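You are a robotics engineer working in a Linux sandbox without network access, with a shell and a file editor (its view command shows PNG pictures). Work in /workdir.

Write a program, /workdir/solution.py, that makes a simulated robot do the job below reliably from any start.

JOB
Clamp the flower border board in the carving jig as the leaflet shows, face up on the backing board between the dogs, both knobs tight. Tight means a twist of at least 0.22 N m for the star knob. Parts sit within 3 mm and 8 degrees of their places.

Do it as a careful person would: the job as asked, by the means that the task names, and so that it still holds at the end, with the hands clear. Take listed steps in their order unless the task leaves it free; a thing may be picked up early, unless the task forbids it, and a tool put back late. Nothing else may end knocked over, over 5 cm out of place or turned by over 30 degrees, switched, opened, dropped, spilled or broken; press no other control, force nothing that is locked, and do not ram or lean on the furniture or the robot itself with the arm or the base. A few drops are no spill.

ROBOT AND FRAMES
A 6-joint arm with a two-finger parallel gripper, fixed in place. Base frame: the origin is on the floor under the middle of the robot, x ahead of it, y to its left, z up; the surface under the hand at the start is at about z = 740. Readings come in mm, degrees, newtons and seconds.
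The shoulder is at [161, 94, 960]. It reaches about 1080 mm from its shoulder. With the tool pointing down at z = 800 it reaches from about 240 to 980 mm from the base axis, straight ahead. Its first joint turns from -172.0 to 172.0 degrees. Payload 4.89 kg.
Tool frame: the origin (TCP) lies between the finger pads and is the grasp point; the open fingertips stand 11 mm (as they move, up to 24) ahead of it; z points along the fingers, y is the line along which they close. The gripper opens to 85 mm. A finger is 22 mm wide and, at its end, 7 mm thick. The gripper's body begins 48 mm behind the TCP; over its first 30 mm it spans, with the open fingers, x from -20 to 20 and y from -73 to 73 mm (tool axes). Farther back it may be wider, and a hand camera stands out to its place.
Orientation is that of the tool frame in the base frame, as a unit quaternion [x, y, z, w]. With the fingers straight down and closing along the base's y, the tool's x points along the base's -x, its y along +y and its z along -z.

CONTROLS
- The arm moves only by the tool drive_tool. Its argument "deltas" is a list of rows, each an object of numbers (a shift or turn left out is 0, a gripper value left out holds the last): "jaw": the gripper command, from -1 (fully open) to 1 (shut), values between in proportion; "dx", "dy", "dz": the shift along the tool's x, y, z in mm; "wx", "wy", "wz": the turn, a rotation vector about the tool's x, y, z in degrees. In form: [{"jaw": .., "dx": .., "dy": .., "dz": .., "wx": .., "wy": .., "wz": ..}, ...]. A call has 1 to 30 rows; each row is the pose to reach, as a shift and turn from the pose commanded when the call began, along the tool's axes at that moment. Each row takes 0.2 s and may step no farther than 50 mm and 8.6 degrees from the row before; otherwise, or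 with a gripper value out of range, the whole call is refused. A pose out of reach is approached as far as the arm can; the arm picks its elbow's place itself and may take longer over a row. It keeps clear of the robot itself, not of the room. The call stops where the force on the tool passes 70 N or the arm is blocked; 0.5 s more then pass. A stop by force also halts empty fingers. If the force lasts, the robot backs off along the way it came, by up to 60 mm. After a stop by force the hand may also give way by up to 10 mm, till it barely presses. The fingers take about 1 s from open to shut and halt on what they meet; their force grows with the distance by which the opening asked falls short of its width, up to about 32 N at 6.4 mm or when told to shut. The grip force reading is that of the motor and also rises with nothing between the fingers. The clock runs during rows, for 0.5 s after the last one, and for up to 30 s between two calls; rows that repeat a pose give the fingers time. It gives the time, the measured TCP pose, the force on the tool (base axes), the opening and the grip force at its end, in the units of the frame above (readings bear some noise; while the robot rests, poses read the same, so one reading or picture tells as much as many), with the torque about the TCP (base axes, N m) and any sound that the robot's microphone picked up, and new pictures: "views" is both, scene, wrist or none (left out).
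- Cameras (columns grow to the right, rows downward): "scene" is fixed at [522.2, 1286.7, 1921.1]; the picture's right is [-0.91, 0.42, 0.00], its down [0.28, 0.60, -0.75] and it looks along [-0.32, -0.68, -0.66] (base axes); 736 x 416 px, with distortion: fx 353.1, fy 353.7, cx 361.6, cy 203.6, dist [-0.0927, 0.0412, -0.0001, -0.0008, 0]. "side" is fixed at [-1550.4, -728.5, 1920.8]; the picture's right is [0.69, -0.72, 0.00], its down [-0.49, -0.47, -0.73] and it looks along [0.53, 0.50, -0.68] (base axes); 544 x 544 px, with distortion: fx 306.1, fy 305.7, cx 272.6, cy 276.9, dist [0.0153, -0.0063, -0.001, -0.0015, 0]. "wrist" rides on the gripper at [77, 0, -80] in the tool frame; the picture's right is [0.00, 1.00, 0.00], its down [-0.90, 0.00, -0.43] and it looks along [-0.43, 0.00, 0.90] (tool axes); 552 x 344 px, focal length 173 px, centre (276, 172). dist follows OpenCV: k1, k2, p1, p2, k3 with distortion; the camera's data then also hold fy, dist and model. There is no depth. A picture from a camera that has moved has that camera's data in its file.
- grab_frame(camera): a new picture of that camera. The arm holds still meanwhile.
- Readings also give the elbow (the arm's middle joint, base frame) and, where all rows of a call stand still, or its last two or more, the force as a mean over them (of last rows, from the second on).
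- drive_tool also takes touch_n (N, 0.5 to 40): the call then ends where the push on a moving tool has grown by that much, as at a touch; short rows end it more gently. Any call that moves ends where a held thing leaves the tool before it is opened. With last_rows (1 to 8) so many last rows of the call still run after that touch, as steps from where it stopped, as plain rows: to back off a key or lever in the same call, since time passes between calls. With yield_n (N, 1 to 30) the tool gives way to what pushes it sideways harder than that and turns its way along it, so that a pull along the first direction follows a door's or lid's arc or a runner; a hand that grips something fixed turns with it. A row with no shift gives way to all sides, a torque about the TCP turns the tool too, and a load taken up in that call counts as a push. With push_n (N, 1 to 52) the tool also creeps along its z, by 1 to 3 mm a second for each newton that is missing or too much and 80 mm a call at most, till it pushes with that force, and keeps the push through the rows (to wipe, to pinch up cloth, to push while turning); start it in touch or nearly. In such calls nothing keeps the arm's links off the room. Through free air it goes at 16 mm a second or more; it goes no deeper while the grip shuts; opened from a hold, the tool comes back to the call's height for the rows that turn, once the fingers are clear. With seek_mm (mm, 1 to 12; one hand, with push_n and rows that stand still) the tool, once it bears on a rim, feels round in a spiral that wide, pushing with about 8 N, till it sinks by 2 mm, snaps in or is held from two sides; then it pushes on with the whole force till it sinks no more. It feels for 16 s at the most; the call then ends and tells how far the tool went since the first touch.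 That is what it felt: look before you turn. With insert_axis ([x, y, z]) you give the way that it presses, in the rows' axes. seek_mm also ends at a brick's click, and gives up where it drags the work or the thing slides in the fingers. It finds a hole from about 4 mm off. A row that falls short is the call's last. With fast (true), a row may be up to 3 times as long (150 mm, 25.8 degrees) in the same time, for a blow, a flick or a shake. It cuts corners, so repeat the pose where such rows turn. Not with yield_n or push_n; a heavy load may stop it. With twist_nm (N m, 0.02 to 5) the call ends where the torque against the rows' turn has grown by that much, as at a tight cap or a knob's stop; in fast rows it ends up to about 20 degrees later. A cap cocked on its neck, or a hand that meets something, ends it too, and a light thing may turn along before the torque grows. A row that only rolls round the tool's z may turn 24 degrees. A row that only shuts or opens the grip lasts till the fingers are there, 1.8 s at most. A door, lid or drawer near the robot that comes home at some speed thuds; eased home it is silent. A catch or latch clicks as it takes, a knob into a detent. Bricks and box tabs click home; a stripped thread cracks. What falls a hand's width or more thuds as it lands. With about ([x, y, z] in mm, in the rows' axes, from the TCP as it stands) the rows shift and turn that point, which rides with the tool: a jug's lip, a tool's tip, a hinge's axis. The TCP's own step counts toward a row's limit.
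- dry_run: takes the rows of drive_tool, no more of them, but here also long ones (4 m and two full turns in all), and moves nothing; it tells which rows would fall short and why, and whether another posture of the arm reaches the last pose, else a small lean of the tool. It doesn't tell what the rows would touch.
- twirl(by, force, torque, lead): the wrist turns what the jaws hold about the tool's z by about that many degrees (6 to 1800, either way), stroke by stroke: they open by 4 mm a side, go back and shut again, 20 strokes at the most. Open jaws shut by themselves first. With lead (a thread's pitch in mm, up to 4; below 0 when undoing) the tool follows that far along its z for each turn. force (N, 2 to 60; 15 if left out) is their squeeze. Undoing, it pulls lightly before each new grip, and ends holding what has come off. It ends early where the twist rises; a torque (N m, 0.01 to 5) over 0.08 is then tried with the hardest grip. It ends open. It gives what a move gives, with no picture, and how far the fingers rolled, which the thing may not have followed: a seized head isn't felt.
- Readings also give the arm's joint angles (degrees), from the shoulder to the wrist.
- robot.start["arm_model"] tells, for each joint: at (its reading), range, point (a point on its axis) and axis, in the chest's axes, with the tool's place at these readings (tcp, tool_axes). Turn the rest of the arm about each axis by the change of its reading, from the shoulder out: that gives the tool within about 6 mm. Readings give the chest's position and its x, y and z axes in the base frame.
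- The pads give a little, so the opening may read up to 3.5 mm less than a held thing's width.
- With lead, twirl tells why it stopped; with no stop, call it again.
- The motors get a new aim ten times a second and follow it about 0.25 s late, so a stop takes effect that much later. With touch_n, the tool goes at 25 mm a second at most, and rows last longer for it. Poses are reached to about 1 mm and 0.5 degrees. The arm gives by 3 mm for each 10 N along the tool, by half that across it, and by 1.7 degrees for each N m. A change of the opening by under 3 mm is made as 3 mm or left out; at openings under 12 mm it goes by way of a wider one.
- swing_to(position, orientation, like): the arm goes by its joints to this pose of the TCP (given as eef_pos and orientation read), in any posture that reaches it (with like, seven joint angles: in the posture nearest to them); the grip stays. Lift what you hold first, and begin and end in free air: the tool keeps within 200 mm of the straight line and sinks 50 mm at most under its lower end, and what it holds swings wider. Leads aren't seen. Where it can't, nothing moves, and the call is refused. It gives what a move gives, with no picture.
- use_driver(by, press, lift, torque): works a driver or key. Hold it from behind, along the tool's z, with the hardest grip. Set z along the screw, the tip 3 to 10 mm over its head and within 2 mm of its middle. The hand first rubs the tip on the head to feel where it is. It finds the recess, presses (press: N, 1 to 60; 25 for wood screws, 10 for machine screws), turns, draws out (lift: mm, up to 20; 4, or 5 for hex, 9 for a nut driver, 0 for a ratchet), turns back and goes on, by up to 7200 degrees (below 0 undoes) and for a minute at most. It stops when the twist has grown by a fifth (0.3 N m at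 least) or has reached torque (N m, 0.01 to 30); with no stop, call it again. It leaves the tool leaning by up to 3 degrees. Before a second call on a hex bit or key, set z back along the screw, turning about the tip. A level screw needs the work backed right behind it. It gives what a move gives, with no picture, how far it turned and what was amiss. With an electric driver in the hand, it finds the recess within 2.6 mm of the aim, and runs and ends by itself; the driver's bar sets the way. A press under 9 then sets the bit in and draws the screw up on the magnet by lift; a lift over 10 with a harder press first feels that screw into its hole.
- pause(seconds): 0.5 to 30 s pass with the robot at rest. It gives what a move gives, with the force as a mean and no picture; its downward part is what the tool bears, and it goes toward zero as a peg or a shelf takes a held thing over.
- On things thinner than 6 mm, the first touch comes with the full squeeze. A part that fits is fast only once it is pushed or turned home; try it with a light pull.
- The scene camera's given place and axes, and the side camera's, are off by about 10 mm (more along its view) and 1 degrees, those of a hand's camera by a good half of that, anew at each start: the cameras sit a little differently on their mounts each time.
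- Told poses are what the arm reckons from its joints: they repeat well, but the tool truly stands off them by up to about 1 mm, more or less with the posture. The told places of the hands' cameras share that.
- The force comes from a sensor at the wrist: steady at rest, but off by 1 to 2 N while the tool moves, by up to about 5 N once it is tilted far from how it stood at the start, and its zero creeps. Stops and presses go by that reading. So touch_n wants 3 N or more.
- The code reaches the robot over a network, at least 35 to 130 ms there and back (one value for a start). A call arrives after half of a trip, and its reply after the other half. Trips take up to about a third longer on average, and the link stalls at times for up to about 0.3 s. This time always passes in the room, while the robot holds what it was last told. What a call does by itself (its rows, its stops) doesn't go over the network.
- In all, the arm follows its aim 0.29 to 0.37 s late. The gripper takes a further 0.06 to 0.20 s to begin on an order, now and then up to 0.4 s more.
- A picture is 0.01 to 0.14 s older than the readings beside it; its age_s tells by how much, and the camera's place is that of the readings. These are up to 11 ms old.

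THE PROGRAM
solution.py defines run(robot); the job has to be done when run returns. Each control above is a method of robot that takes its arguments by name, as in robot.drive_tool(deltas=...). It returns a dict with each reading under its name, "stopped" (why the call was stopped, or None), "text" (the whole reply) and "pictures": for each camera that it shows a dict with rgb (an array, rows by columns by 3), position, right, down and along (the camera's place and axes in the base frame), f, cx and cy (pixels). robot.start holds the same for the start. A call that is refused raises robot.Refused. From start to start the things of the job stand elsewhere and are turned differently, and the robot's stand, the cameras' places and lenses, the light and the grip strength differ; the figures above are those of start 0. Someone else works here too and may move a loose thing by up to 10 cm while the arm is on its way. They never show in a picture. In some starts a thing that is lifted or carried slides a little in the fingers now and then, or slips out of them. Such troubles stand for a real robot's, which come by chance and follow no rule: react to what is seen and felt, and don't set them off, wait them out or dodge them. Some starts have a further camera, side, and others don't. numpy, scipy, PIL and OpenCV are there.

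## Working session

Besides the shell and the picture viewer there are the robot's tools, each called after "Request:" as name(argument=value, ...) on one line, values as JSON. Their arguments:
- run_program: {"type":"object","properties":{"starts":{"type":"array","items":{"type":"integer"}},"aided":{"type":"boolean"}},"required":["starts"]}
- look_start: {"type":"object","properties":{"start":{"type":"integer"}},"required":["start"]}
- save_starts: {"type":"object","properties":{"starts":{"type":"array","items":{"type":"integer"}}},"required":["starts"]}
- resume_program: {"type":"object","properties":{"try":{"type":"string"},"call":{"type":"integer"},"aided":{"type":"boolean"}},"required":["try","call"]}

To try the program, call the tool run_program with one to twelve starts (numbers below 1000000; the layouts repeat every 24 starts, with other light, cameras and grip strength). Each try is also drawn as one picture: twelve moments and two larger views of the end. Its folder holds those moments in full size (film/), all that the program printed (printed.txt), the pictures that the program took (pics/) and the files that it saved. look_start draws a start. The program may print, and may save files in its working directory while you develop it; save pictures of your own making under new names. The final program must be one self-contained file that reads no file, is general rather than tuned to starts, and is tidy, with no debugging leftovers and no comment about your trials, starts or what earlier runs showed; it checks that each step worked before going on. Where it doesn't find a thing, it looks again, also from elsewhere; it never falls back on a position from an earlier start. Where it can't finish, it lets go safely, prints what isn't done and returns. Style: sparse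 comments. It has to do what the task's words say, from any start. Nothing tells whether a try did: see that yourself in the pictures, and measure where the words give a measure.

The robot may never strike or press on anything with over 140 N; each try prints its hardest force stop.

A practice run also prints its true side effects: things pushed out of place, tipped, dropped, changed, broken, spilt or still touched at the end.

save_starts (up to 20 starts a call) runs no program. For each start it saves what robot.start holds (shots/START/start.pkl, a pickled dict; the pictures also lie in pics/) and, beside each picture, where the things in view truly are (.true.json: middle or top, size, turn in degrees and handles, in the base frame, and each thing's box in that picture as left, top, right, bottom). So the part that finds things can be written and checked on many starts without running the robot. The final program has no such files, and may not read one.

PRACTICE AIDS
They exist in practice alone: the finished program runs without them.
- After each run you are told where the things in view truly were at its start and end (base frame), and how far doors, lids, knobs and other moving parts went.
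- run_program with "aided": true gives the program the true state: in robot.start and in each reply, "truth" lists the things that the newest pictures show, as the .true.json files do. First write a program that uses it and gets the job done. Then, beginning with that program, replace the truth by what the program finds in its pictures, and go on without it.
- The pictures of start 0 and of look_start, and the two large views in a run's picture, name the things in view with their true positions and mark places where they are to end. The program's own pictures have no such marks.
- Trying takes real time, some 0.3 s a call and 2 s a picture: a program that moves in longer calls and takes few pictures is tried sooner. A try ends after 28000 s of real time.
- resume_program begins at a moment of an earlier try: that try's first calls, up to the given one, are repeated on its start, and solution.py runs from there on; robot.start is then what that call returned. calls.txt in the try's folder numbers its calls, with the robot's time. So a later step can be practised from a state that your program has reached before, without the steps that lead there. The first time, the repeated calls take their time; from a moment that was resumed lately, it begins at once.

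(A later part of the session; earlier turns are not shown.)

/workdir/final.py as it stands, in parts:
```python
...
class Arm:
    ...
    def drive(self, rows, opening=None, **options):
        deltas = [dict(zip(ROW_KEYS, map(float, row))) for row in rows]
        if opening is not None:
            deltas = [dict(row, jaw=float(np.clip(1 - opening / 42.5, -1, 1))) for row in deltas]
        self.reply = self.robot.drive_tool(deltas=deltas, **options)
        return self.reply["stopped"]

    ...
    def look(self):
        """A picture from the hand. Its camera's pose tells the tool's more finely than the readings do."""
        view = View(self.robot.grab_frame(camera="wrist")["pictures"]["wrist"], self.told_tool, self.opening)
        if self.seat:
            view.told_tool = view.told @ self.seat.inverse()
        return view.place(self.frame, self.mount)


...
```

View /tmp/sheet060.png

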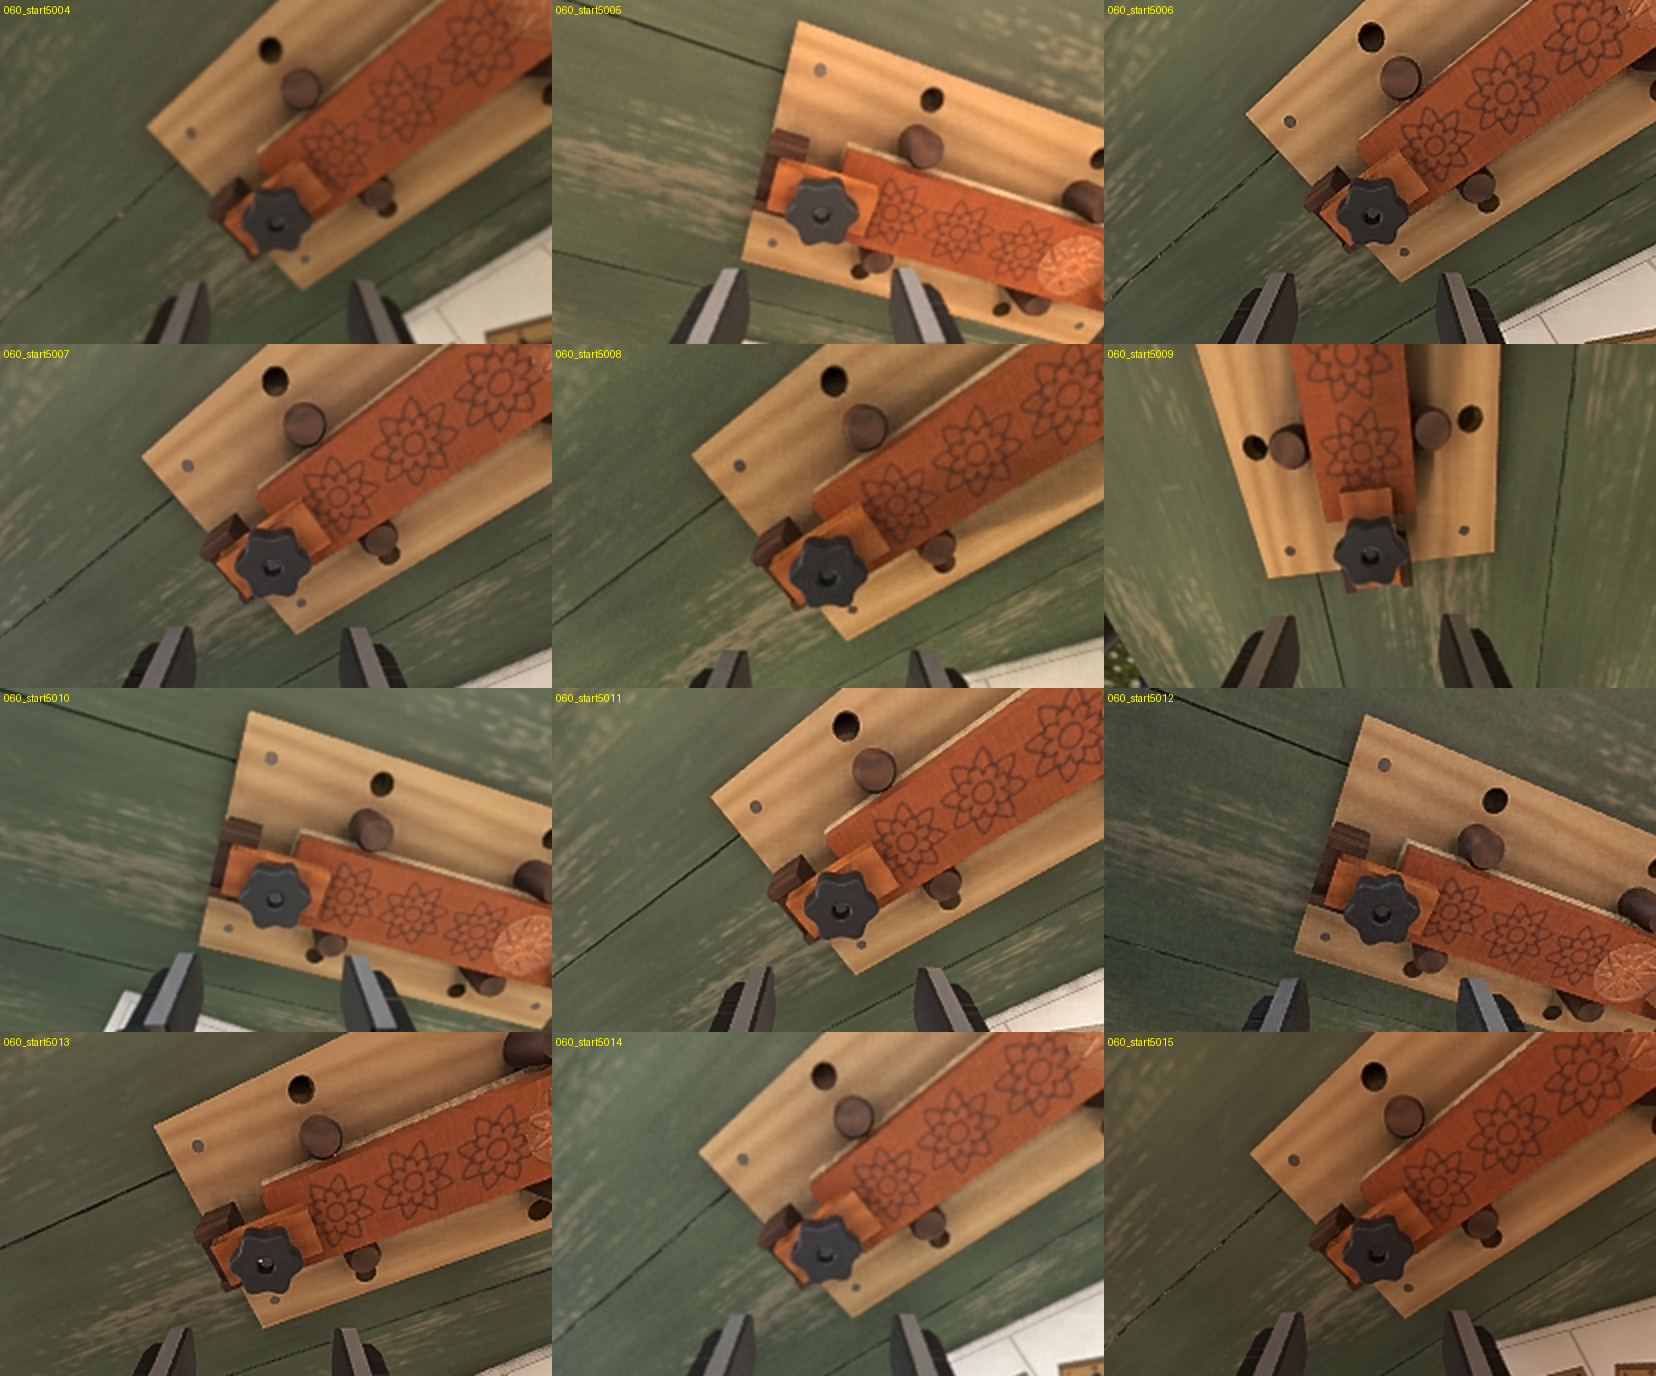

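View /workdir/runs/060_start5011/film.png

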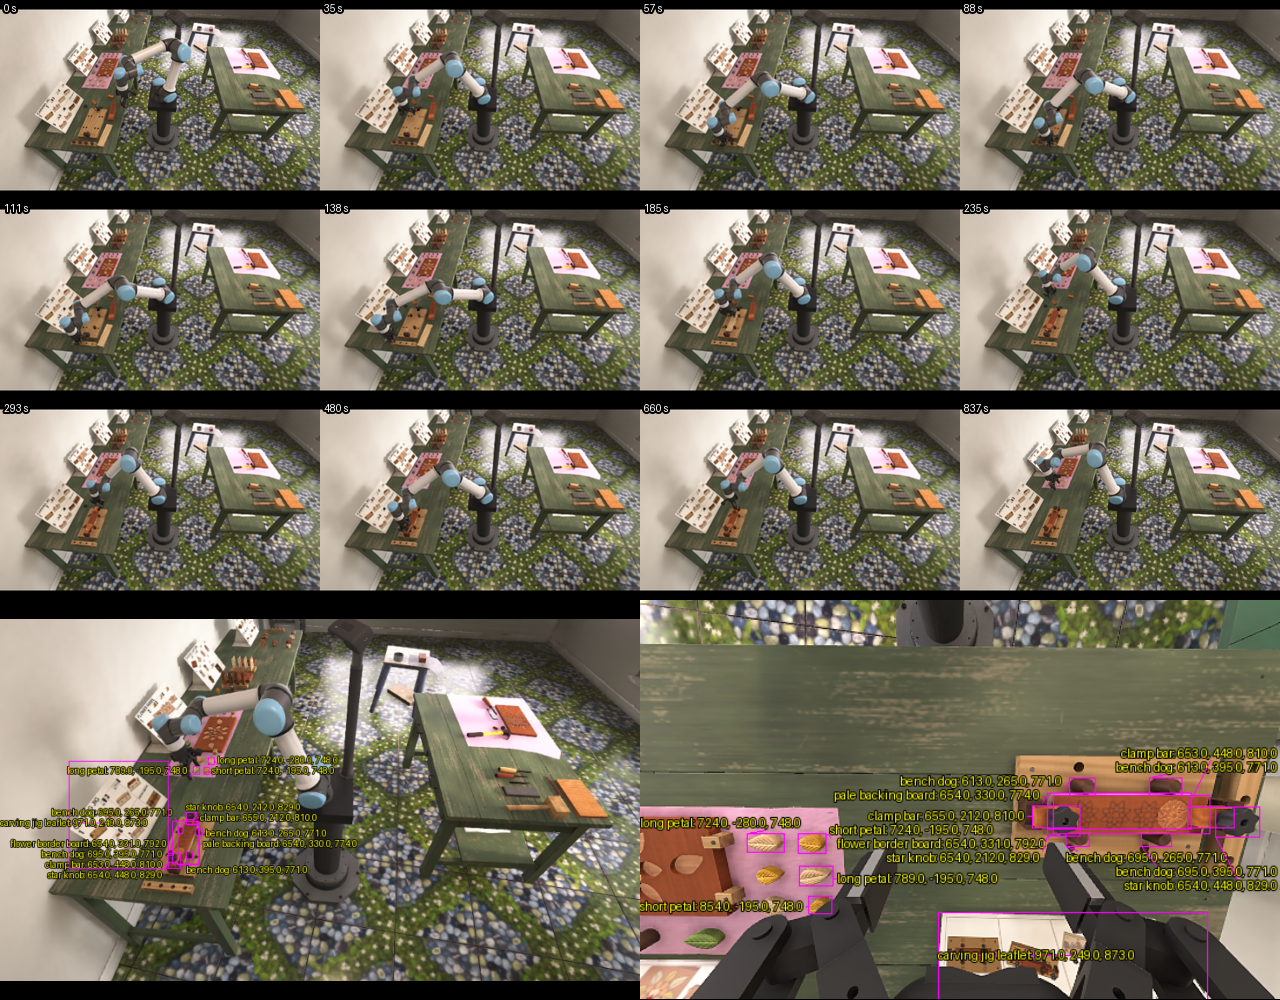

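Request:
run_program(starts=[5016,5017,5018,5019,5020,5021,5022,5023,5024,5025,5026,5027])

```text
start 5016: the program ran to its end; ended at 1584 s after 680 calls; force stops 0; side effects: jg knob1 on the floor; picture: runs/061_start5016/film.png
truly, at the start (base frame, mm): pale backing board middle [709.0, -13.0, 748.0], turned -138.0 degrees; flower border board middle [526.0, -169.0, 750.0], turned -128.0 degrees; bench dog middle [870.0, 46.0, 771.0], turned 45.0 degrees; bench dog middle [909.0, 8.0, 771.0], turned 45.0 degrees; bench dog middle [947.0, -30.0, 771.0], turned 45.0 degrees; bench dog middle [985.0, -69.0, 771.0], turned 45.0 degrees; clamp bar middle [656.0, -409.0, 748.0], turned 165.0 degrees; clamp bar middle [493.0, -393.0, 748.0], turned 51.0 degrees; star knob middle [568.0, -276.0, 751.0], turned 140.0 degrees; star knob middle [785.0, -336.0, 751.0], turned 80.0 degrees
truly, at the end (base frame, mm): 
Stopped: a star knob could not be fitted. Not done: star knob.

start 5017: the program ran to its end; ended at 831 s after 396 calls; force stops 0; side effects: none; picture: runs/061_start5017/film.png
truly, at the start (base frame, mm): pale backing board middle [683.0, 35.0, 748.0], turned -133.0 degrees; flower border board middle [457.0, -225.0, 750.0], turned -136.0 degrees; bench dog middle [800.0, 46.0, 771.0], turned 45.0 degrees; bench dog middle [838.0, 8.0, 771.0], turned 45.0 degrees; bench dog middle [876.0, -30.0, 771.0], turned 45.0 degrees; bench dog middle [914.0, -69.0, 771.0], turned 45.0 degrees; clamp bar middle [761.0, -340.0, 748.0], turned 113.0 degrees; clamp bar middle [520.0, -355.0, 748.0], turned 135.0 degrees; star knob middle [600.0, -324.0, 751.0], turned 67.0 degrees; star knob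 middle [677.0, -436.0, 751.0], turned 57.0 degrees; short petal middle [374.0, -579.0, 748.0], turned -143.0 degrees; long petal middle [420.0, -625.0, 748.0], turned 57.0 degrees; long petal middle [314.0, -639.0, 748.0], turned -137.0 degrees; short petal middle [466.0, -671.0, 748.0], turned -124.0 degrees; short petal middle [360.0, -685.0, 748.0], turned 50.0 degrees
truly, at the end (base frame, mm): pale backing board middle [696.0, -157.0, 774.0], turned -135.0 degrees; flower border board middle [695.0, -158.0, 792.0], turned -135.0 degrees; bench dog middle [712.0, -83.0, 771.0], turned 45.0 degrees; bench dog middle [620.0, -175.0, 771.0], turned 45.0 degrees; bench dog middle [679.0, -233.0, 771.0], turned 45.0 degrees; bench dog middle [771.0, -141.0, 771.0], turned 45.0 degrees; clamp bar middle [780.0, -75.0, 810.0], turned 45.0 degrees; clamp bar middle [613.0, -242.0, 810.0], turned -135.0 degrees; star knob middle [779.0, -75.0, 829.0], turned 9.0 degrees; star knob middle [612.0, -242.0, 829.0], turned 7.0 degrees; short petal middle [374.0, -579.0, 748.0], turned -143.0 degrees; long petal middle [420.0, -625.0, 748.0], turned 57.0 degrees; short petal middle [466.0, -671.0, 748.0], turned -124.0 degrees; carving jig leaflet middle [905.0, -429.0, 873.0], turned -135.0 degrees; long petal middle [314.0, -639.0, 748.0], turned -137.0 degrees
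The flower border board is clamped. The knobs took 0.39 and 0.37 N m.

start 5018: the program ran to its end; ended at 833 s after 388 calls; force stops 0; side effects: none; picture: runs/061_start5018/film.png
truly, at the start (base frame, mm): pale backing board middle [582.0, 53.0, 748.0], turned -140.0 degrees; flower border board middle [435.0, -171.0, 750.0], turned -130.0 degrees; bench dog middle [729.0, 46.0, 771.0], turned 45.0 degrees; bench dog middle [767.0, 8.0, 771.0], turned 45.0 degrees; bench dog middle [805.0, -30.0, 771.0], turned 45.0 degrees; bench dog middle [844.0, -69.0, 771.0], turned 45.0 degrees; clamp bar middle [376.0, -403.0, 748.0], turned 68.0 degrees; clamp bar middle [433.0, -296.0, 748.0], turned -72.0 degrees; star knob middle [523.0, -327.0, 751.0], turned 47.0 degrees; star knob middle [571.0, -392.0, 751.0], turned 68.0 degrees; short petal middle [303.0, -579.0, 748.0], turned -143.0 degrees; long petal middle [349.0, -625.0, 748.0], turned 57.0 degrees; long petal middle [243.0, -639.0, 748.0], turned -137.0 degrees; short petal middle [395.0, -671.0, 748.0], turned -124.0 degrees; short petal middle [289.0, -685.0, 748.0], turned 50.0 degrees
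truly, at the end (base frame, mm): pale backing board middle [625.0, -159.0, 774.0], turned -135.0 degrees; flower border board middle [625.0, -158.0, 792.0], turned -135.0 degrees; bench dog middle [642.0, -83.0, 771.0], turned 45.0 degrees; bench dog middle [550.0, -175.0, 771.0], turned 45.0 degrees; bench dog middle [609.0, -233.0, 771.0], turned 45.0 degrees; bench dog middle [700.0, -142.0, 771.0], turned 45.0 degrees; clamp bar middle [542.0, -241.0, 810.0], turned 45.0 degrees; clamp bar middle [709.0, -75.0, 810.0], turned -135.0 degrees; star knob middle [709.0, -75.0, 829.0], turned 15.0 degrees; star knob middle [542.0, -242.0, 829.0], turned 14.0 degrees; short petal middle [303.0, -579.0, 748.0], turned -143.0 degrees; long petal middle [349.0, -625.0, 748.0], turned 57.0 degrees; carving jig leaflet middle [795.0, -428.0, 873.0], turned -131.0 degrees; short petal middle [395.0, -671.0, 748.0], turned -124.0 degrees; long petal middle [243.0, -639.0, 748.0], turned -137.0 degrees
The flower border board is clamped. The knobs took 0.35 and 0.36 N m.

start 5019: the program ran to its end; ended at 825 s after 379 calls; force stops 0; side effects: none; picture: runs/061_start5019/film.png
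truly, at the start (base frame, mm): pale backing board middle [731.0, 47.0, 748.0], turned -147.0 degrees; flower border board middle [526.0, -211.0, 750.0], turned -131.0 degrees; bench dog middle [870.0, 46.0, 771.0], turned 45.0 degrees; bench dog middle [909.0, 8.0, 771.0], turned 45.0 degrees; bench dog middle [947.0, -31.0, 771.0], turned 45.0 degrees; bench dog middle [985.0, -69.0, 771.0], turned 45.0 degrees; clamp bar middle [760.0, -353.0, 748.0], turned -175.0 degrees; clamp bar middle [914.0, -205.0, 748.0], turned 24.0 degrees; star knob middle [585.0, -270.0, 751.0], turned 62.0 degrees; star knob middle [648.0, -382.0, 751.0], turned 41.0 degrees
truly, at the end (base frame, mm): pale backing board middle [767.0, -159.0, 774.0], turned -135.0 degrees; flower border board middle [766.0, -158.0, 792.0], turned -135.0 degrees; bench dog middle [783.0, -84.0, 771.0], turned 45.0 degrees; bench dog middle [691.0, -176.0, 771.0], turned 46.0 degrees; bench dog middle [750.0, -234.0, 771.0], turned 44.0 degrees; bench dog middle [842.0, -142.0, 771.0], turned 46.0 degrees; clamp bar middle [682.0, -242.0, 810.0], turned -134.0 degrees; clamp bar middle [849.0, -75.0, 810.0], turned 45.0 degrees; star knob middle [850.0, -75.0, 829.0], turned 13.0 degrees; star knob middle [683.0, -242.0, 829.0], turned 8.0 degrees; short petal middle [445.0, -579.0, 748.0], turned -143.0 degrees; long petal middle [491.0, -625.0, 748.0], turned 57.0 degrees; short petal middle [537.0, -671.0, 748.0], turned -124.0 degrees; carving jig leaflet middle [953.0, -451.0, 873.0], turned -154.0 degrees; long petal middle [385.0, -639.0, 748.0], turned -137.0 degrees
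The flower border board is clamped. The knobs took 0.38 and 0.36 N m.

start 5020: the program ran to its end; ended at 855 s after 367 calls; force stops 0; side effects: none; picture: runs/061_start5020/film.png
truly, at the start (base frame, mm): pale backing board middle [775.0, 40.0, 748.0], turned 59.0 degrees; flower border board middle [593.0, -153.0, 750.0], turned -122.0 degrees; bench dog middle [906.0, 11.0, 771.0], turned 45.0 degrees; bench dog middle [944.0, -28.0, 771.0], turned 45.0 degrees; bench dog middle [982.0, -66.0, 771.0], turned 45.0 degrees; bench dog middle [1020.0, -104.0, 771.0], turned 45.0 degrees; clamp bar middle [566.0, -412.0, 748.0], turned -56.0 degrees; clamp bar middle [884.0, -313.0, 748.0], turned 175.0 degrees; star knob middle [650.0, -340.0, 751.0], turned 14.0 degrees; star knob middle [835.0, -383.0, 751.0], turned -53.0 degrees
truly, at the end (base frame, mm): pale backing board middle [802.0, -194.0, 774.0], turned 45.0 degrees; flower border board middle [803.0, -193.0, 792.0], turned -135.0 degrees; bench dog middle [818.0, -119.0, 771.0], turned 46.0 degrees; bench dog middle [727.0, -211.0, 771.0], turned 45.0 degrees; bench dog middle [785.0, -269.0, 771.0], turned 36.0 degrees; bench dog middle [877.0, -177.0, 771.0], turned 45.0 degrees; clamp bar middle [719.0, -278.0, 810.0], turned -135.0 degrees; clamp bar middle [886.0, -110.0, 810.0], turned -135.0 degrees; star knob middle [718.0, -277.0, 829.0], turned -36.0 degrees; star knob middle [885.0, -110.0, 829.0], turned -92.0 degrees; short petal middle [480.0, -614.0, 748.0], turned -143.0 degrees; long petal middle [526.0, -660.0, 748.0], turned 57.0 degrees; short petal middle [572.0, -706.0, 748.0], turned -124.0 degrees; carving jig leaflet middle [1001.0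, -460.0, 873.0], turned -141.0 degrees; long petal middle [420.0, -675.0, 748.0], turned -137.0 degrees
The flower border board is clamped. The knobs took 0.37 and 0.36 N m.

start 5021: the program ran to its end; ended at 837 s after 362 calls; force stops 0; side effects: none; picture: runs/061_start5021/film.png
truly, at the start (base frame, mm): pale backing board middle [692.0, 8.0, 748.0], turned -129.0 degrees; flower border board middle [511.0, -202.0, 750.0], turned -141.0 degrees; bench dog middle [835.0, 10.0, 771.0], turned 45.0 degrees; bench dog middle [873.0, -28.0, 771.0], turned 45.0 degrees; bench dog middle [911.0, -66.0, 771.0], turned 45.0 degrees; bench dog middle [950.0, -104.0, 771.0], turned 45.0 degrees; clamp bar middle [692.0, -534.0, 748.0], turned 61.0 degrees; clamp bar middle [459.0, -385.0, 748.0], turned 118.0 degrees; star knob middle [685.0, -401.0, 751.0], turned 15.0 degrees; star knob middle [607.0, -385.0, 751.0], turned 22.0 degrees
truly, at the end (base frame, mm): pale backing board middle [731.0, -193.0, 774.0], turned -134.0 degrees; flower border board middle [732.0, -193.0, 792.0], turned -135.0 degrees; bench dog middle [748.0, -119.0, 771.0], turned 45.0 degrees; bench dog middle [656.0, -211.0, 771.0], turned 45.0 degrees; bench dog middle [714.0, -269.0, 771.0], turned 45.0 degrees; bench dog middle [806.0, -177.0, 771.0], turned 46.0 degrees; clamp bar middle [814.0, -110.0, 810.0], turned 45.0 degrees; clamp bar middle [648.0, -278.0, 810.0], turned 45.0 degrees; star knob middle [815.0, -111.0, 829.0], turned 18.0 degrees; star knob middle [648.0, -277.0, 829.0], turned 18.0 degrees; short petal middle [409.0, -615.0, 748.0], turned -143.0 degrees; long petal middle [455.0, -661.0, 748.0], turned 57.0 degrees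; long petal middle [349.0, -675.0, 748.0], turned -137.0 degrees
The flower border board is clamped. The knobs took 0.32 and 0.32 N m.

start 5022: the program ran to its end; ended at 865 s after 371 calls; force stops 0; side effects: none; picture: runs/061_start5022/film.png
truly, at the start (base frame, mm): pale backing board middle [702.0, 36.0, 748.0], turned 66.0 degrees; flower border board middle [545.0, -163.0, 750.0], turned 44.0 degrees; bench dog middle [835.0, 10.0, 771.0], turned 45.0 degrees; bench dog middle [873.0, -28.0, 771.0], turned 45.0 degrees; bench dog middle [911.0, -66.0, 771.0], turned 45.0 degrees; bench dog middle [950.0, -104.0, 771.0], turned 45.0 degrees; clamp bar middle [375.0, -316.0, 748.0], turned -40.0 degrees; clamp bar middle [580.0, -348.0, 748.0], turned 15.0 degrees; star knob middle [730.0, -379.0, 751.0], turned 79.0 degrees; star knob middle [549.0, -421.0, 751.0], turned 75.0 degrees
truly, at the end (base frame, mm): pale backing board middle [732.0, -194.0, 774.0], turned 45.0 degrees; flower border board middle [732.0, -194.0, 792.0], turned -135.0 degrees; bench dog middle [748.0, -119.0, 771.0], turned 45.0 degrees; bench dog middle [656.0, -211.0, 771.0], turned 45.0 degrees; bench dog middle [714.0, -269.0, 771.0], turned 46.0 degrees; bench dog middle [807.0, -177.0, 771.0], turned 46.0 degrees; clamp bar middle [648.0, -278.0, 810.0], turned 45.0 degrees; clamp bar middle [815.0, -111.0, 810.0], turned 45.0 degrees; star knob middle [815.0, -110.0, 829.0], turned 85.0 degrees; star knob middle [648.0, -277.0, 829.0], turned 24.0 degrees; short petal middle [409.0, -615.0, 748.0], turned -143.0 degrees; long petal middle [455.0, -661.0, 748.0], turned 57.0 degrees; short petal middle [501.0, -707.0, 748.0],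 turned -124.0 degrees; long petal middle [349.0, -675.0, 748.0], turned -137.0 degrees
The flower border board is clamped. The knobs took 0.37 and 0.40 N m.

start 5023: the program ran to its end; ended at 777 s after 350 calls; force stops 0; side effects: none; picture: runs/061_start5023/film.png
truly, at the start (base frame, mm): pale backing board middle [648.0, 24.0, 748.0], turned -125.0 degrees; flower border board middle [505.0, -174.0, 750.0], turned -133.0 degrees; bench dog middle [800.0, 46.0, 771.0], turned 45.0 degrees; bench dog middle [838.0, 8.0, 771.0], turned 45.0 degrees; bench dog middle [876.0, -31.0, 771.0], turned 45.0 degrees; bench dog middle [914.0, -69.0, 771.0], turned 45.0 degrees; clamp bar middle [444.0, -436.0, 748.0], turned 61.0 degrees; clamp bar middle [475.0, -346.0, 748.0], turned -151.0 degrees; star knob middle [566.0, -361.0, 751.0], turned -39.0 degrees; star knob middle [620.0, -413.0, 751.0], turned -32.0 degrees
truly, at the end (base frame, mm): pale backing board middle [696.0, -158.0, 774.0], turned -135.0 degrees; flower border board middle [695.0, -159.0, 792.0], turned -135.0 degrees; bench dog middle [713.0, -83.0, 771.0], turned 45.0 degrees; bench dog middle [620.0, -175.0, 771.0], turned 44.0 degrees; bench dog middle [679.0, -234.0, 771.0], turned 45.0 degrees; bench dog middle [771.0, -142.0, 771.0], turned 44.0 degrees; clamp bar middle [612.0, -242.0, 810.0], turned 46.0 degrees; clamp bar middle [779.0, -74.0, 810.0], turned -137.0 degrees; star knob middle [779.0, -75.0, 829.0], turned -48.0 degrees; star knob middle [612.0, -242.0, 829.0], turned -47.0 degrees; carving jig leaflet middle [830.0, -402.0, 873.0], turned -133.0 degrees; short petal middle [374.0, -579.0, 748.0], turned -143.0 degrees; long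 petal middle [420.0, -625.0, 748.0], turned 57.0 degrees; short petal middle [466.0, -671.0, 748.0], turned -124.0 degrees; long petal middle [314.0, -639.0, 748.0], turned -137.0 degrees
The flower border board is clamped. The knobs took 0.46 and 0.38 N m.

start 5024: the program ran to its end; ended at 844 s after 387 calls; force stops 0; side effects: none; picture: runs/061_start5024/film.png
truly, at the start (base frame, mm): pale backing board middle [786.0, -57.0, 748.0], turned 29.0 degrees; flower border board middle [556.0, -313.0, 750.0], turned -122.0 degrees; bench dog middle [906.0, -60.0, 771.0], turned 45.0 degrees; bench dog middle [944.0, -98.0, 771.0], turned 45.0 degrees; bench dog middle [982.0, -136.0, 771.0], turned 45.0 degrees; bench dog middle [1020.0, -175.0, 771.0], turned 45.0 degrees; clamp bar middle [657.0, -565.0, 748.0], turned -4.0 degrees; clamp bar middle [576.0, -450.0, 748.0], turned -62.0 degrees; star knob middle [622.0, -405.0, 751.0], turned 22.0 degrees; star knob middle [699.0, -467.0, 751.0], turned 158.0 degrees
truly, at the end (base frame, mm): pale backing board middle [802.0, -265.0, 774.0], turned 45.0 degrees; flower border board middle [802.0, -265.0, 792.0], turned -135.0 degrees; bench dog middle [819.0, -189.0, 771.0], turned 45.0 degrees; bench dog middle [727.0, -282.0, 771.0], turned 45.0 degrees; bench dog middle [785.0, -340.0, 771.0], turned 45.0 degrees; bench dog middle [877.0, -248.0, 771.0], turned 75.0 degrees; clamp bar middle [718.0, -347.0, 810.0], turned 45.0 degrees; clamp bar middle [885.0, -181.0, 810.0], turned -135.0 degrees; star knob middle [718.0, -348.0, 829.0], turned 5.0 degrees; star knob middle [885.0, -181.0, 829.0], turned 134.0 degrees; short petal middle [480.0, -685.0, 748.0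], turned -143.0 degrees; carving jig leaflet middle [974.0, -452.0, 873.0], turned -137.0 degrees; long petal middle [526.0, -731.0, 748.0], turned 57.0 degrees; short petal middle [572.0, -777.0, 748.0], turned -124.0 degrees; long petal middle [420.0, -745.0, 748.0], turned -137.0 degrees
The flower border board is clamped. The knobs took 0.39 and 0.39 N m.

start 5025: the program ran to its end; ended at 792 s after 345 calls; force stops 0; side effects: none; picture: runs/061_start5025/film.png
truly, at the start (base frame, mm): pale backing board middle [709.0, 86.0, 748.0], turned 58.0 degrees; flower border board middle [540.0, -107.0, 750.0], turned -148.0 degrees; bench dog middle [835.0, 81.0, 771.0], turned 45.0 degrees; bench dog middle [873.0, 43.0, 771.0], turned 45.0 degrees; bench dog middle [911.0, 5.0, 771.0], turned 45.0 degrees; bench dog middle [950.0, -33.0, 771.0], turned 45.0 degrees; clamp bar middle [503.0, -366.0, 748.0], turned -56.0 degrees; clamp bar middle [451.0, -264.0, 748.0], turned 137.0 degrees; star knob middle [556.0, -267.0, 751.0], turned 18.0 degrees; star knob middle [662.0, -344.0, 751.0], turned -54.0 degrees; short petal middle [409.0, -544.0, 748.0], turned -143.0 degrees; long petal middle [349.0, -604.0, 748.0], turned -137.0 degrees; long petal middle [455.0, -590.0, 748.0], turned 57.0 degrees; short petal middle [395.0, -650.0, 748.0], turned 50.0 degrees
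truly, at the end (base frame, mm): pale backing board middle [731.0, -123.0, 774.0], turned 45.0 degrees; flower border board middle [732.0, -124.0, 792.0], turned -135.0 degrees; bench dog middle [748.0, -48.0, 771.0], turned 45.0 degrees; bench dog middle [656.0, -140.0, 771.0], turned 45.0 degrees; bench dog middle [714.0, -198.0, 771.0], turned 45.0 degrees; bench dog middle [806.0, -106.0, 771.0], turned 46.0 degrees; clamp bar middle [648.0, -207.0, 810.0], turned -135.0 degrees; clamp bar middle [815.0, -39.0, 810.0], turned -135.0 degrees; star knob middle [648.0, -206.0, 829.0], turned 25.0 degrees; star knob middle [815.0, -40.0, 829.0], turned -95.0 degrees; short petal middle [409.0, -544.0, 748.0], turned -143.0 degrees; long petal middle [455.0, -590.0, 748.0], turned 57.0 degrees; short petal middle [501.0, -636.0, 748.0], turned -124.0 degrees; long petal middle [349.0, -604.0, 748.0], turned -137.0 degrees
The flower border board is clamped. The knobs took 0.42 and 0.37 N m.

start 5026: the program ran to its end; ended at 795 s after 353 calls; force stops 0; side effects: none; picture: runs/061_start5026/film.png
truly, at the start (base frame, mm): pale backing board middle [381.0, -405.0, 748.0], turned -170.0 degrees; flower border board middle [102.0, -401.0, 750.0], turned -169.0 degrees; bench dog middle [498.0, -483.0, 771.0], turned 0.0 degrees; bench dog middle [498.0, -537.0, 771.0], turned 0.0 degrees; bench dog middle [498.0, -591.0, 771.0], turned 0.0 degrees; bench dog middle [498.0, -645.0, 771.0], turned 0.0 degrees; clamp bar middle [42.0, -508.0, 748.0], turned -44.0 degrees; clamp bar middle [303.0, -681.0, 748.0], turned 25.0 degrees; star knob middle [101.0, -605.0, 751.0], turned 74.0 degrees; star knob middle [28.0, -658.0, 751.0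], turned -139.0 degrees; carving jig leaflet middle [220.0, -884.0, 873.0], turned 173.0 degrees
truly, at the end (base frame, mm): pale backing board middle [281.0, -554.0, 774.0], turned 180.0 degrees; flower border board middle [281.0, -555.0, 792.0], turned -180.0 degrees; bench dog middle [345.0, -513.0, 771.0], turned 0.0 degrees; bench dog middle [215.0, -513.0, 771.0], turned 0.0 degrees; bench dog middle [215.0, -595.0, 771.0], turned 7.0 degrees; bench dog middle [345.0, -595.0, 771.0], turned 0.0 degrees; clamp bar middle [163.0, -554.0, 810.0], turned 0.0 degrees; clamp bar middle [398.0, -555.0, 810.0], turned -1.0 degrees; star knob middle [398.0, -554.0, 829.0], turned 39.0 degrees; star knob middle [162.0, -554.0, 829.0], turned -141.0 degrees; short petal middle [-245.0, -624.0, 748.0], turned 172.0 degrees; long petal middle [-245.0, -689.0, 748.0], turned 12.0 degrees; carving jig leaflet middle [220.0, -884.0, 873.0], turned 173.0 degrees; short petal middle [-245.0, -754.0, 748.0], turned -169.0 degrees; long petal middle [-330.0, -624.0, 748.0], turned 178.0 degrees
The flower border board is clamped. The knobs took 0.40 and 0.40 N m.

start 5027: the program ran to its end; ended at 814 s after 381 calls; force stops 0; side effects: none; picture: runs/061_start5027/film.png
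truly, at the start (base frame, mm): pale backing board middle [756.0, -21.0, 748.0], turned -124.0 degrees; flower border board middle [564.0, -199.0, 750.0], turned -133.0 degrees; bench dog middle [870.0, -25.0, 771.0], turned 45.0 degrees; bench dog middle [909.0, -63.0, 771.0], turned 45.0 degrees; bench dog middle [947.0, -101.0, 771.0], turned 45.0 degrees; bench dog middle [985.0, -140.0, 771.0], turned 45.0 degrees; clamp bar middle [796.0, -447.0, 748.0], turned -123.0 degrees; clamp bar middle [923.0, -288.0, 748.0], turned 30.0 degrees; star knob middle [628.0, -360.0, 751.0], turned -128.0 degrees; star knob middle [680.0, -470.0, 751.0], turned -112.0 degrees
truly, at the end (base frame, mm): pale backing board middle [767.0, -229.0, 774.0], turned -135.0 degrees; flower border board middle [767.0, -229.0, 792.0], turned -135.0 degrees; bench dog middle [783.0, -154.0, 771.0], turned 45.0 degrees; bench dog middle [691.0, -246.0, 771.0], turned 45.0 degrees; bench dog middle [749.0, -305.0, 771.0], turned 46.0 degrees; bench dog middle [841.0, -213.0, 771.0], turned 45.0 degrees; clamp bar middle [683.0, -313.0, 810.0], turned -135.0 degrees; clamp bar middle [850.0, -146.0, 810.0], turned 45.0 degrees; star knob middle [850.0, -146.0, 829.0], turned -167.0 degrees; star knob middle [683.0, -313.0, 829.0], turned -170.0 degrees; short petal middle [445.0, -650.0, 748.0], turned -143.0 degrees; long petal middle [491.0, -696.0, 748.0], turned 57.0 degrees; short petal middle [537.0, -742.0, 748.0], turned -124.0 degrees; carving jig leaflet middle [976.0, -481.0, 873.0], turned -135.0 degrees; long petal middle [385.0, -710.0, 748.0], turned -137.0 degrees
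The flower border board is clamped. The knobs took 0.36 and 0.38 N m.
```

View /workdir/runs/061_start5016/film.png

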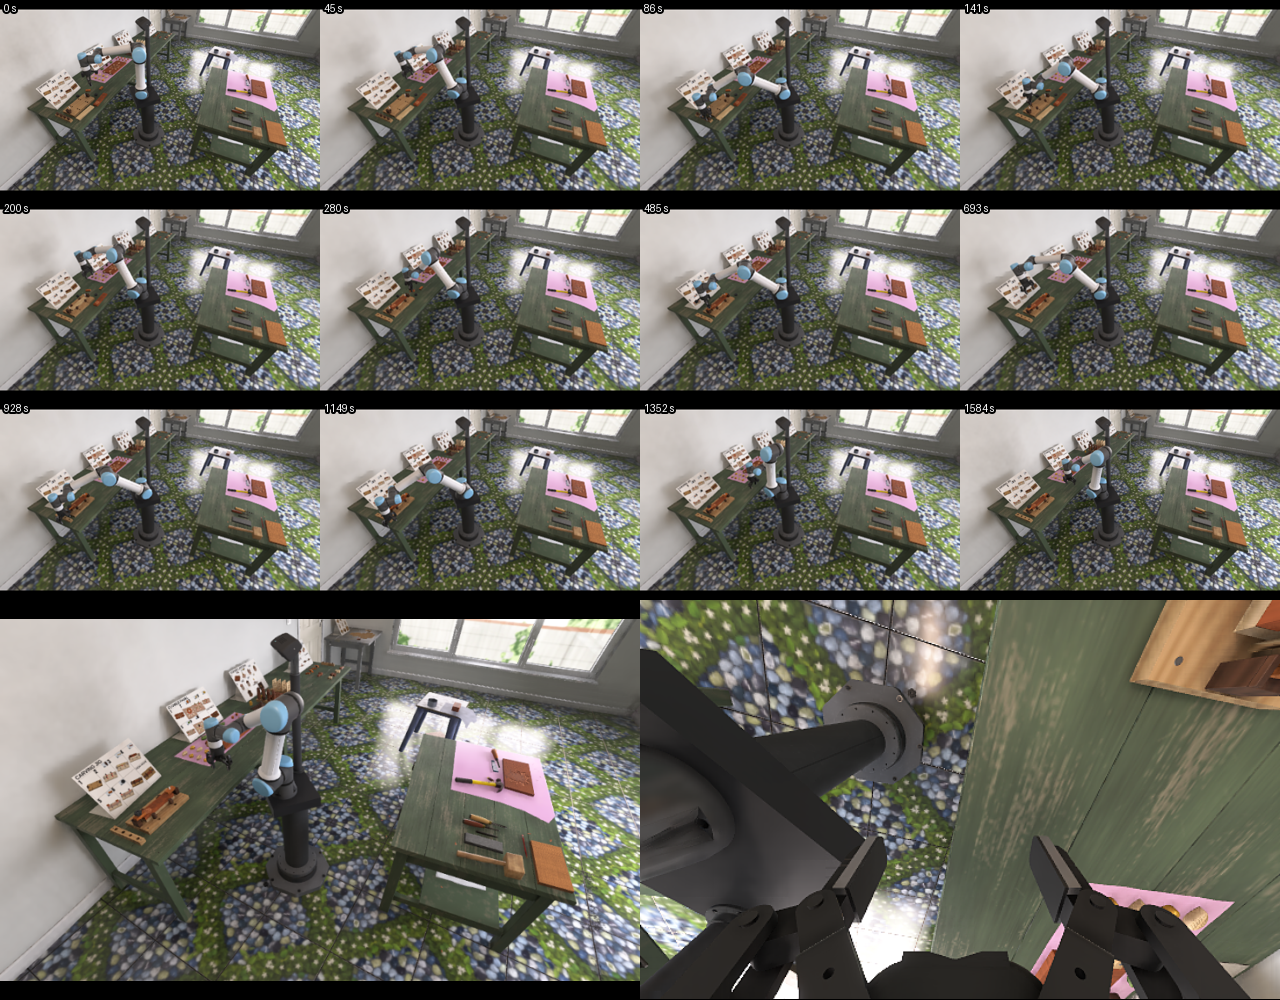

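```bash
cd /workdir && md5sum solution.py final.py && awk '{printf "%s:%s:%s ", $1,$2,$4; if (NR%8==0) print ""}' runs/061_start5016/calls.txt | sed 's/drive_tool/d/g; s/grab_frame/G/g; s/pause/p/g' | sed -n 20,90p; ls runs/061_start5016/pics | grep png | tr '\n' ' '; wc -l src/*.py; cat mk.sh
```

```text
513bea4fc8d137195a0e5a436f0877a1  solution.py
513bea4fc8d137195a0e5a436f0877a1  final.py
153:227.9:d 154:228.0:G 155:230.2:d 156:234.1:d 157:234.2:G 158:237.0:d 159:237.1:G 160:240.1:d 
161:240.2:G 162:241.6:d 163:241.7:G 164:243.3:d 165:245.4:d 166:248.3:d 167:248.4:G 168:251.2:d 
169:251.3:G 170:255.1:d 171:255.2:G 172:258.0:d 173:258.1:G 174:263.6:d 175:265.2:d 176:265.3:G 
177:267.6:d 178:267.7:G 179:273.0:d 180:273.1:G 181:274.5:d 182:274.6:G 183:277.0:d 184:278.3:d 
185:280.0:d 186:281.8:d 187:284.9:d 188:285.0:G 189:285.2:G 190:286.7:d 191:286.8:G 192:289.3:d 
193:290.4:d 194:291.9:d 195:292.0:G 196:297.7:d 197:299.0:d 198:299.1:G 199:300.6:d 200:300.7:G 
201:302.9:d 202:304.4:d 203:306.1:d 204:307.8:d 205:310.3:d 206:310.4:G 207:310.6:G 208:312.1:d 
209:312.2:G 210:314.9:d 211:316.0:d 212:317.5:d 213:317.6:G 214:319.6:d 215:323.5:d 216:323.6:G 
217:326.4:d 218:326.6:G 219:329.9:d 220:330.0:G 221:331.4:d 222:331.5:G 223:333.7:d 224:335.2:d 
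225:336.9:d 226:338.7:d 227:341.2:d 228:341.3:G 229:341.5:G 230:342.6:d 231:342.7:G 232:345.3:d 
233:346.6:d 234:348.1:d 235:348.2:G 236:349.7:d 237:352.0:d 238:418.4:twirl 239:484.5:twirl 240:521.2:twirl 
241:522.3:p 242:523.4:p 243:524.5:p 244:525.9:d 245:527.0:d 246:528.1:p 247:529.2:p 248:530.3:p 
249:531.4:p 250:532.5:p 251:533.6:p 252:534.7:p 253:535.8:p 254:536.9:d 255:538.0:p 256:539.1:p 
257:540.3:p 258:541.4:p 259:542.5:p 260:543.5:p 261:544.7:p 262:545.8:p 263:546.9:d 264:548.0:p 
265:549.1:p 266:550.2:p 267:551.3:p 268:552.4:p 269:553.5:p 270:554.6:p 271:555.7:p 272:556.9:d 
273:558.0:p 274:559.1:p 275:560.2:p 276:561.3:p 277:562.4:p 278:563.5:p 279:564.6:p 280:565.7:p 
281:567.0:d 282:568.5:d 283:568.6:G 284:572.0:d 285:572.1:G 286:573.6:d 287:573.7:G 288:576.1:d 
289:577.4:d 290:579.1:d 291:580.8:d 292:581.9:d 293:583.6:d 294:585.1:d 295:586.6:d 296:588.9:d 
297:589.0:G 298:591.8:d 299:591.9:G 300:595.7:d 301:595.8:G 302:598.8:d 303:598.9:G 304:604.4:d 
305:605.9:d 306:606.0:G 307:609.1:d 308:609.2:G 309:620.9:d 310:621.0:G 311:625.1:d 312:625.2:G 
313:630.7:d 314:630.8:G 315:638.2:d 316:638.3:G 317:641.5:d 318:641.6:G 319:647.1:d 320:647.2:G 
321:652.6:d 322:655.7:d 323:655.8:G 324:659.1:d 325:659.2:G 326:664.6:d 327:664.8:G 328:673.8:d 
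329:673.9:G 330:677.1:d 331:677.2:G 332:682.7:d 333:682.8:G 334:689.4:d 335:693.2:d 336:693.3:G 
337:696.1:d 338:696.2:G 339:700.0:d 340:700.1:G 341:703.0:d 342:703.1:G 343:708.6:d 344:710.1:d 
345:710.2:G 346:712.4:d 347:712.6:G 348:724.7:d 349:724.8:G 350:728.1:d 351:728.2:G 352:733.6:d 
353:733.7:G 354:741.2:d 355:741.3:G 356:744.5:d 357:744.6:G 358:750.1:d 359:750.2:G 360:757.6:d 
361:757.8:G 362:761.0:d 363:761.1:G 364:766.6:d 365:766.7:G 366:772.1:d 367:775.2:d 368:775.3:G 
369:778.5:d 370:778.6:G 371:784.1:d 372:784.2:G 373:790.2:d 374:793.7:d 375:793.8:G 376:796.6:d 
377:796.8:G 378:800.7:d 379:800.8:G 380:803.7:d 381:803.8:G 382:809.3:d 383:810.8:d 384:810.9:G 
385:813.2:d 386:813.3:G 387:825.1:d 388:825.2:G 389:828.4:d 390:828.5:G 391:834.0:d 392:834.1:G 
393:841.7:d 394:841.8:G 395:845.1:d 396:845.2:G 397:850.6:d 398:850.7:G 399:859.5:d 400:859.6:G 
401:862.8:d 402:862.9:G 403:868.4:d 404:868.5:G 405:876.1:d 406:876.2:G 407:879.5:d 408:879.6:G 
409:885.0:d 410:885.1:G 411:891.9:d 412:895.6:d 413:895.7:G 414:896.9:d 415:899.6:d 416:899.7:G 
417:903.3:d 418:903.4:G 419:906.3:d 420:906.4:G 421:911.9:d 422:913.4:d 423:913.5:G 424:915.9:d 
425:916.0:G 426:927.8:d 427:927.9:G 428:931.1:d 429:931.3:G 430:936.8:d 431:936.9:G 432:944.8:d 
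433:944.9:G 434:948.2:d 435:948.3:G 436:953.8:d 437:953.9:G 438:963.0:d 439:963.1:G 440:966.3:d 
441:966.4:G 442:971.9:d 443:972.0:G 444:979.7:d 445:979.8:G 446:983.1:d 447:983.2:G 448:988.6:d 
449:988.8:G 450:995.6:d 451:999.1:d 452:999.2:G 453:1002.1:d 454:1002.2:G 455:1006.0:d 456:1006.1:G 
457:1009.1:d 458:1009.2:G 459:1010.5:d 460:1015.8:d 461:1017.3:d 462:1017.4:G 463:1019.7:d 464:1019.8:G 
465:1031.5:d 466:1031.6:G 467:1034.9:d 468:1035.0:G 469:1040.4:d 470:1040.6:G 471:1046.2:d 472:1049.3:d 
473:1049.4:G 474:1052.6:d 475:1052.7:G 476:1058.2:d 477:1058.3:G 478:1065.5:d 479:1065.6:G 480:1068.8:d 
481:1068.9:G 482:1074.4:d 483:1074.5:G 484:1082.7:d 485:1082.8:G 486:1086.0:d 487:1086.1:G 488:1091.6:d 
489:1091.7:G 490:1098.0:d 491:1101.5:d 492:1101.6:G 493:1102.9:d 494:1105.7:d 495:1105.8:G 496:1109.3:d 
497:1109.5:G 498:1112.3:d 499:1112.4:G 500:1117.9:d 501:1119.4:d 502:1119.5:G 503:1121.7:d 504:1121.8:G 
505:1133.0:d 506:1133.1:G 507:1136.3:d 508:1136.4:G 509:1141.8:d 510:1142.0:G 511:1149.2:d 512:1149.3:G 
513:1152.5:d 514:1152.6:G 515:1158.1:d 516:1158.2:G 517:1166.8:d 518:1166.9:G 519:1170.2:d 520:1170.2:G 
521:1175.8:d 522:1175.9:G 523:1183.2:d 524:1183.3:G 525:1186.6:d 526:1186.7:G 527:1192.1:d 528:1192.2:G 
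529:1198.2:d 530:1201.7:d 531:1201.8:G 532:1204.6:d 533:1204.7:G 534:1208.5:d 535:1208.6:G 536:1211.5:d 
537:1211.5:G 538:1212.8:d 539:1218.1:d 540:1219.6:d 541:1219.8:G 542:1222.0:d 543:1222.1:G 544:1233.0:d 
545:1233.2:G 546:1236.4:d 547:1236.5:G 548:1241.9:d 549:1242.0:G 550:1249.2:d 551:1249.3:G 552:1252.5:d 
553:1252.6:G 554:1258.1:d 555:1258.2:G 556:1263.1:d 557:1266.2:d 558:1266.3:G 559:1269.5:d 560:1269.6:G 
561:1275.0:d 562:1275.2:G 563:1283.8:d 564:1283.9:G 565:1287.2:d 566:1287.3:G 567:1292.7:d 568:1292.8:G 
569:1298.8:d 570:1302.5:d 571:1302.6:G 572:1303.9:d 573:1306.6:d 574:1306.7:G 575:1310.4:d 576:1310.5:G 
577:1313.5:d 578:1313.6:G 579:1319.1:d 580:1320.6:d 581:1320.7:G 582:1322.9:d 583:1323.0:G 584:1334.0:d 
585:1334.1:G 586:1337.3:d 587:1337.5:G 588:1342.9:d 589:1343.0:G 590:1351.6:d 591:1351.7:G 592:1355.0:d 
593:1355.1:G 594:1360.6:d 595:1360.7:G 596:1367.7:d 597:1367.8:G 598:1371.0:d 599:1371.1:G 600:1376.5:d 
601:1376.6:G 602:1382.6:d 603:1386.1:d 604:1386.2:G 605:1387.5:d 606:1390.2:d 607:1390.3:G 608:1394.1:d 
609:1394.2:G 610:1397.1:d 611:1397.2:G 612:1402.6:d 613:1404.1:d 614:1404.2:G 615:1406.5:d 616:1406.6:G 
617:1417.8:d 618:1417.9:G 619:1421.2:d 620:1421.3:G 621:1426.8:d 622:1426.8:G 623:1434.2:d 624:1434.3:G 
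625:1437.5:d 626:1437.6:G 627:1443.1:d 628:1443.2:G 629:1450.4:d 630:1450.5:G 631:1453.7:d 632:1453.9:G 
633:1459.3:d 634:1459.5:G 635:1468.7:d 636:1469.8:d 637:1469.9:G 638:1473.1:d 639:1473.2:G 640:1478.7:d 
641:1478.8:G 642:1485.2:d 643:1489.5:d 644:1489.6:G 645:1492.4:d 646:1492.5:G 647:1496.3:d 648:1496.4:G 
649:1499.3:d 650:1499.4:G 651:1504.8:d 652:1506.4:d 653:1506.5:G 654:1508.7:d 655:1508.8:G 656:1519.8:d 
657:1519.9:G 658:1523.2:d 659:1523.3:G 660:1528.7:d 661:1528.9:G 662:1536.0:d 663:1536.1:G 664:1539.3:d 
665:1539.4:G 666:1544.8:d 667:1544.9:G 668:1553.2:d 669:1553.4:G 670:1556.6:d 671:1556.7:G 672:1562.3:d 
673:1562.4:G 674:1569.3:d 675:1569.4:G 676:1572.6:d 677:1572.7:G 678:1578.2:d 679:1578.3:G 680:1583.7:d 
000_scene.png 000_side.png 000_wrist.png 003_wrist.png 005_wrist.png 008_wrist.png 010_wrist.png 014_wrist.png 017_wrist.png 021_wrist.png 024_wrist.png 027_wrist.png 030_wrist.png 032_wrist.png 040_wrist.png 041_wrist.png 043_wrist.png 050_wrist.png 054_wrist.png 056_wrist.png 064_wrist.png 065_wrist.png 067_wrist.png 073_wrist.png 077_wrist.png 079_wrist.png 086_wrist.png 087_wrist.png 090_wrist.png 096_wrist.png 099_wrist.png 101_wrist.png 108_wrist.png 109_wrist.png 112_wrist.png 119_wrist.png 123_wrist.png 125_wrist.png 128_wrist.png 130_wrist.png 137_wrist.png 138_wrist.png 140_wrist.png 142_wrist.png 144_wrist.png 146_wrist.png 151_wrist.png 154_wrist.png 157_wrist.png 159_wrist.png 161_wrist.png 168_wrist.png 169_wrist.png 171_wrist.png 173_wrist.png 175_wrist.png 178_wrist.png 182_wrist.png 185_wrist.png 188_wrist.png 190_wrist.png 192_wrist.png 196_wrist.png 199_wrist.png 201_wrist.png 203_wrist.png 207_wrist.png 209_wrist.png 211_wrist.png 213_wrist.png 220_wrist.png 221_wrist.png 223_wrist.png 227_wrist.png 231_wrist.png 233_wrist.png 239_wrist.png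 240_wrist.png 242_wrist.png 247_wrist.png 250_wrist.png 252_wrist.png 254_wrist.png 256_wrist.png 263_wrist.png 264_wrist.png 266_wrist.png 270_wrist.png 323_wrist.png 325_wrist.png 327_wrist.png 338_wrist.png 340_wrist.png 342_wrist.png 344_wrist.png 347_wrist.png 349_wrist.png 352_wrist.png 354_wrist.png 356_wrist.png 358_wrist.png 360_wrist.png 362_wrist.png 366_wrist.png 368_wrist.png 370_wrist.png 372_wrist.png 374_wrist.png 376_wrist.png 380_wrist.png 382_wrist.png 384_wrist.png 386_wrist.png 389_wrist.png 391_wrist.png 393_wrist.png 395_wrist.png 398_wrist.png 400_wrist.png 402_wrist.png 404_wrist.png 406_wrist.png 408_wrist.png 410_wrist.png 414_wrist.png 416_wrist.png 418_wrist.png 421_wrist.png 423_wrist.png 425_wrist.png 427_wrist.png 430_wrist.png 432_wrist.png 435_wrist.png 437_wrist.png 439_wrist.png 441_wrist.png 443_wrist.png 445_wrist.png 447_wrist.png 449_wrist.png 451_wrist.png 454_wrist.png 456_wrist.png 458_wrist.png 461_wrist.png 464_wrist.png 466_wrist.png 468_wrist.png 471_wrist.png 473_wrist.png 476_wrist.png 478_wrist.png 480_wrist.png 482_wrist.png 484_wrist.png 486_wrist.png 488_wrist.png 490_wrist.png 492_wrist.png 495_wrist.png 497_wrist.png 499_wrist.png 502_wrist.png 504_wrist.png 506_wrist.png 508_wrist.png 512_wrist.png 514_wrist.png 517_wrist.png 519_wrist.png 521_wrist.png 524_wrist.png 526_wrist.png 528_wrist.png 530_wrist.png 532_wrist.png 534_wrist.png 536_wrist.png 539_wrist.png 541_wrist.png 544_wrist.png 547_wrist.png 549_wrist.png 551_wrist.png 554_wrist.png 556_wrist.png 558_wrist.png 560_wrist.png 562_wrist.png 565_wrist.png 567_wrist.png 569_wrist.png 571_wrist.png 573_wrist.png 575_wrist.png 577_wrist.png 579_wrist.png 581_wrist.png 584_wrist.png 586_wrist.png 588_wrist.png 591_wrist.png 595_wrist.png 597_wrist.png 599_wrist.png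 601_wrist.png 603_wrist.png 605_wrist.png 607_wrist.png 609_wrist.png 612_wrist.png 614_wrist.png 616_wrist.png 619_wrist.png 621_wrist.png 623_wrist.png 626_wrist.png 629_wrist.png 631_wrist.png 633_wrist.png 636_wrist.png 638_wrist.png 640_wrist.png 642_wrist.png 644_wrist.png 647_wrist.png 649_wrist.png 651_wrist.png 653_wrist.png 655_wrist.png 657_wrist.png 660_wrist.png 663_wrist.png 665_wrist.png 667_wrist.png 670_wrist.png 672_wrist.png 674_wrist.png 676_wrist.png 679_wrist.png 681_wrist.png 683_wrist.png 685_wrist.png 687_wrist.png 689_wrist.png 691_wrist.png 694_wrist.png 696_wrist.png 698_wrist.png 701_wrist.png 703_wrist.png 705_wrist.png 707_wrist.png 711_wrist.png 713_wrist.png 715_wrist.png 717_wrist.png 719_wrist.png 721_wrist.png 723_wrist.png 725_wrist.png 727_wrist.png 729_wrist.png 731_wrist.png 733_wrist.png 735_wrist.png 737_wrist.png    99 src/a_head.py
  217 src/b_view.py
  179 src/c_arm.py
  180 src/d_model.py
  232 src/e_see.py
  499 src/f_job.py
 1406 total
cd /workdir; cat src/[a-f]_*.py > final.py
case "$1" in final) cp final.py solution.py;; drop) cat final.py dev/wrap.py dev/drop.py > solution.py;; *) cat final.py dev/wrap.py > solution.py;; esac
python -c "import solution"
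```

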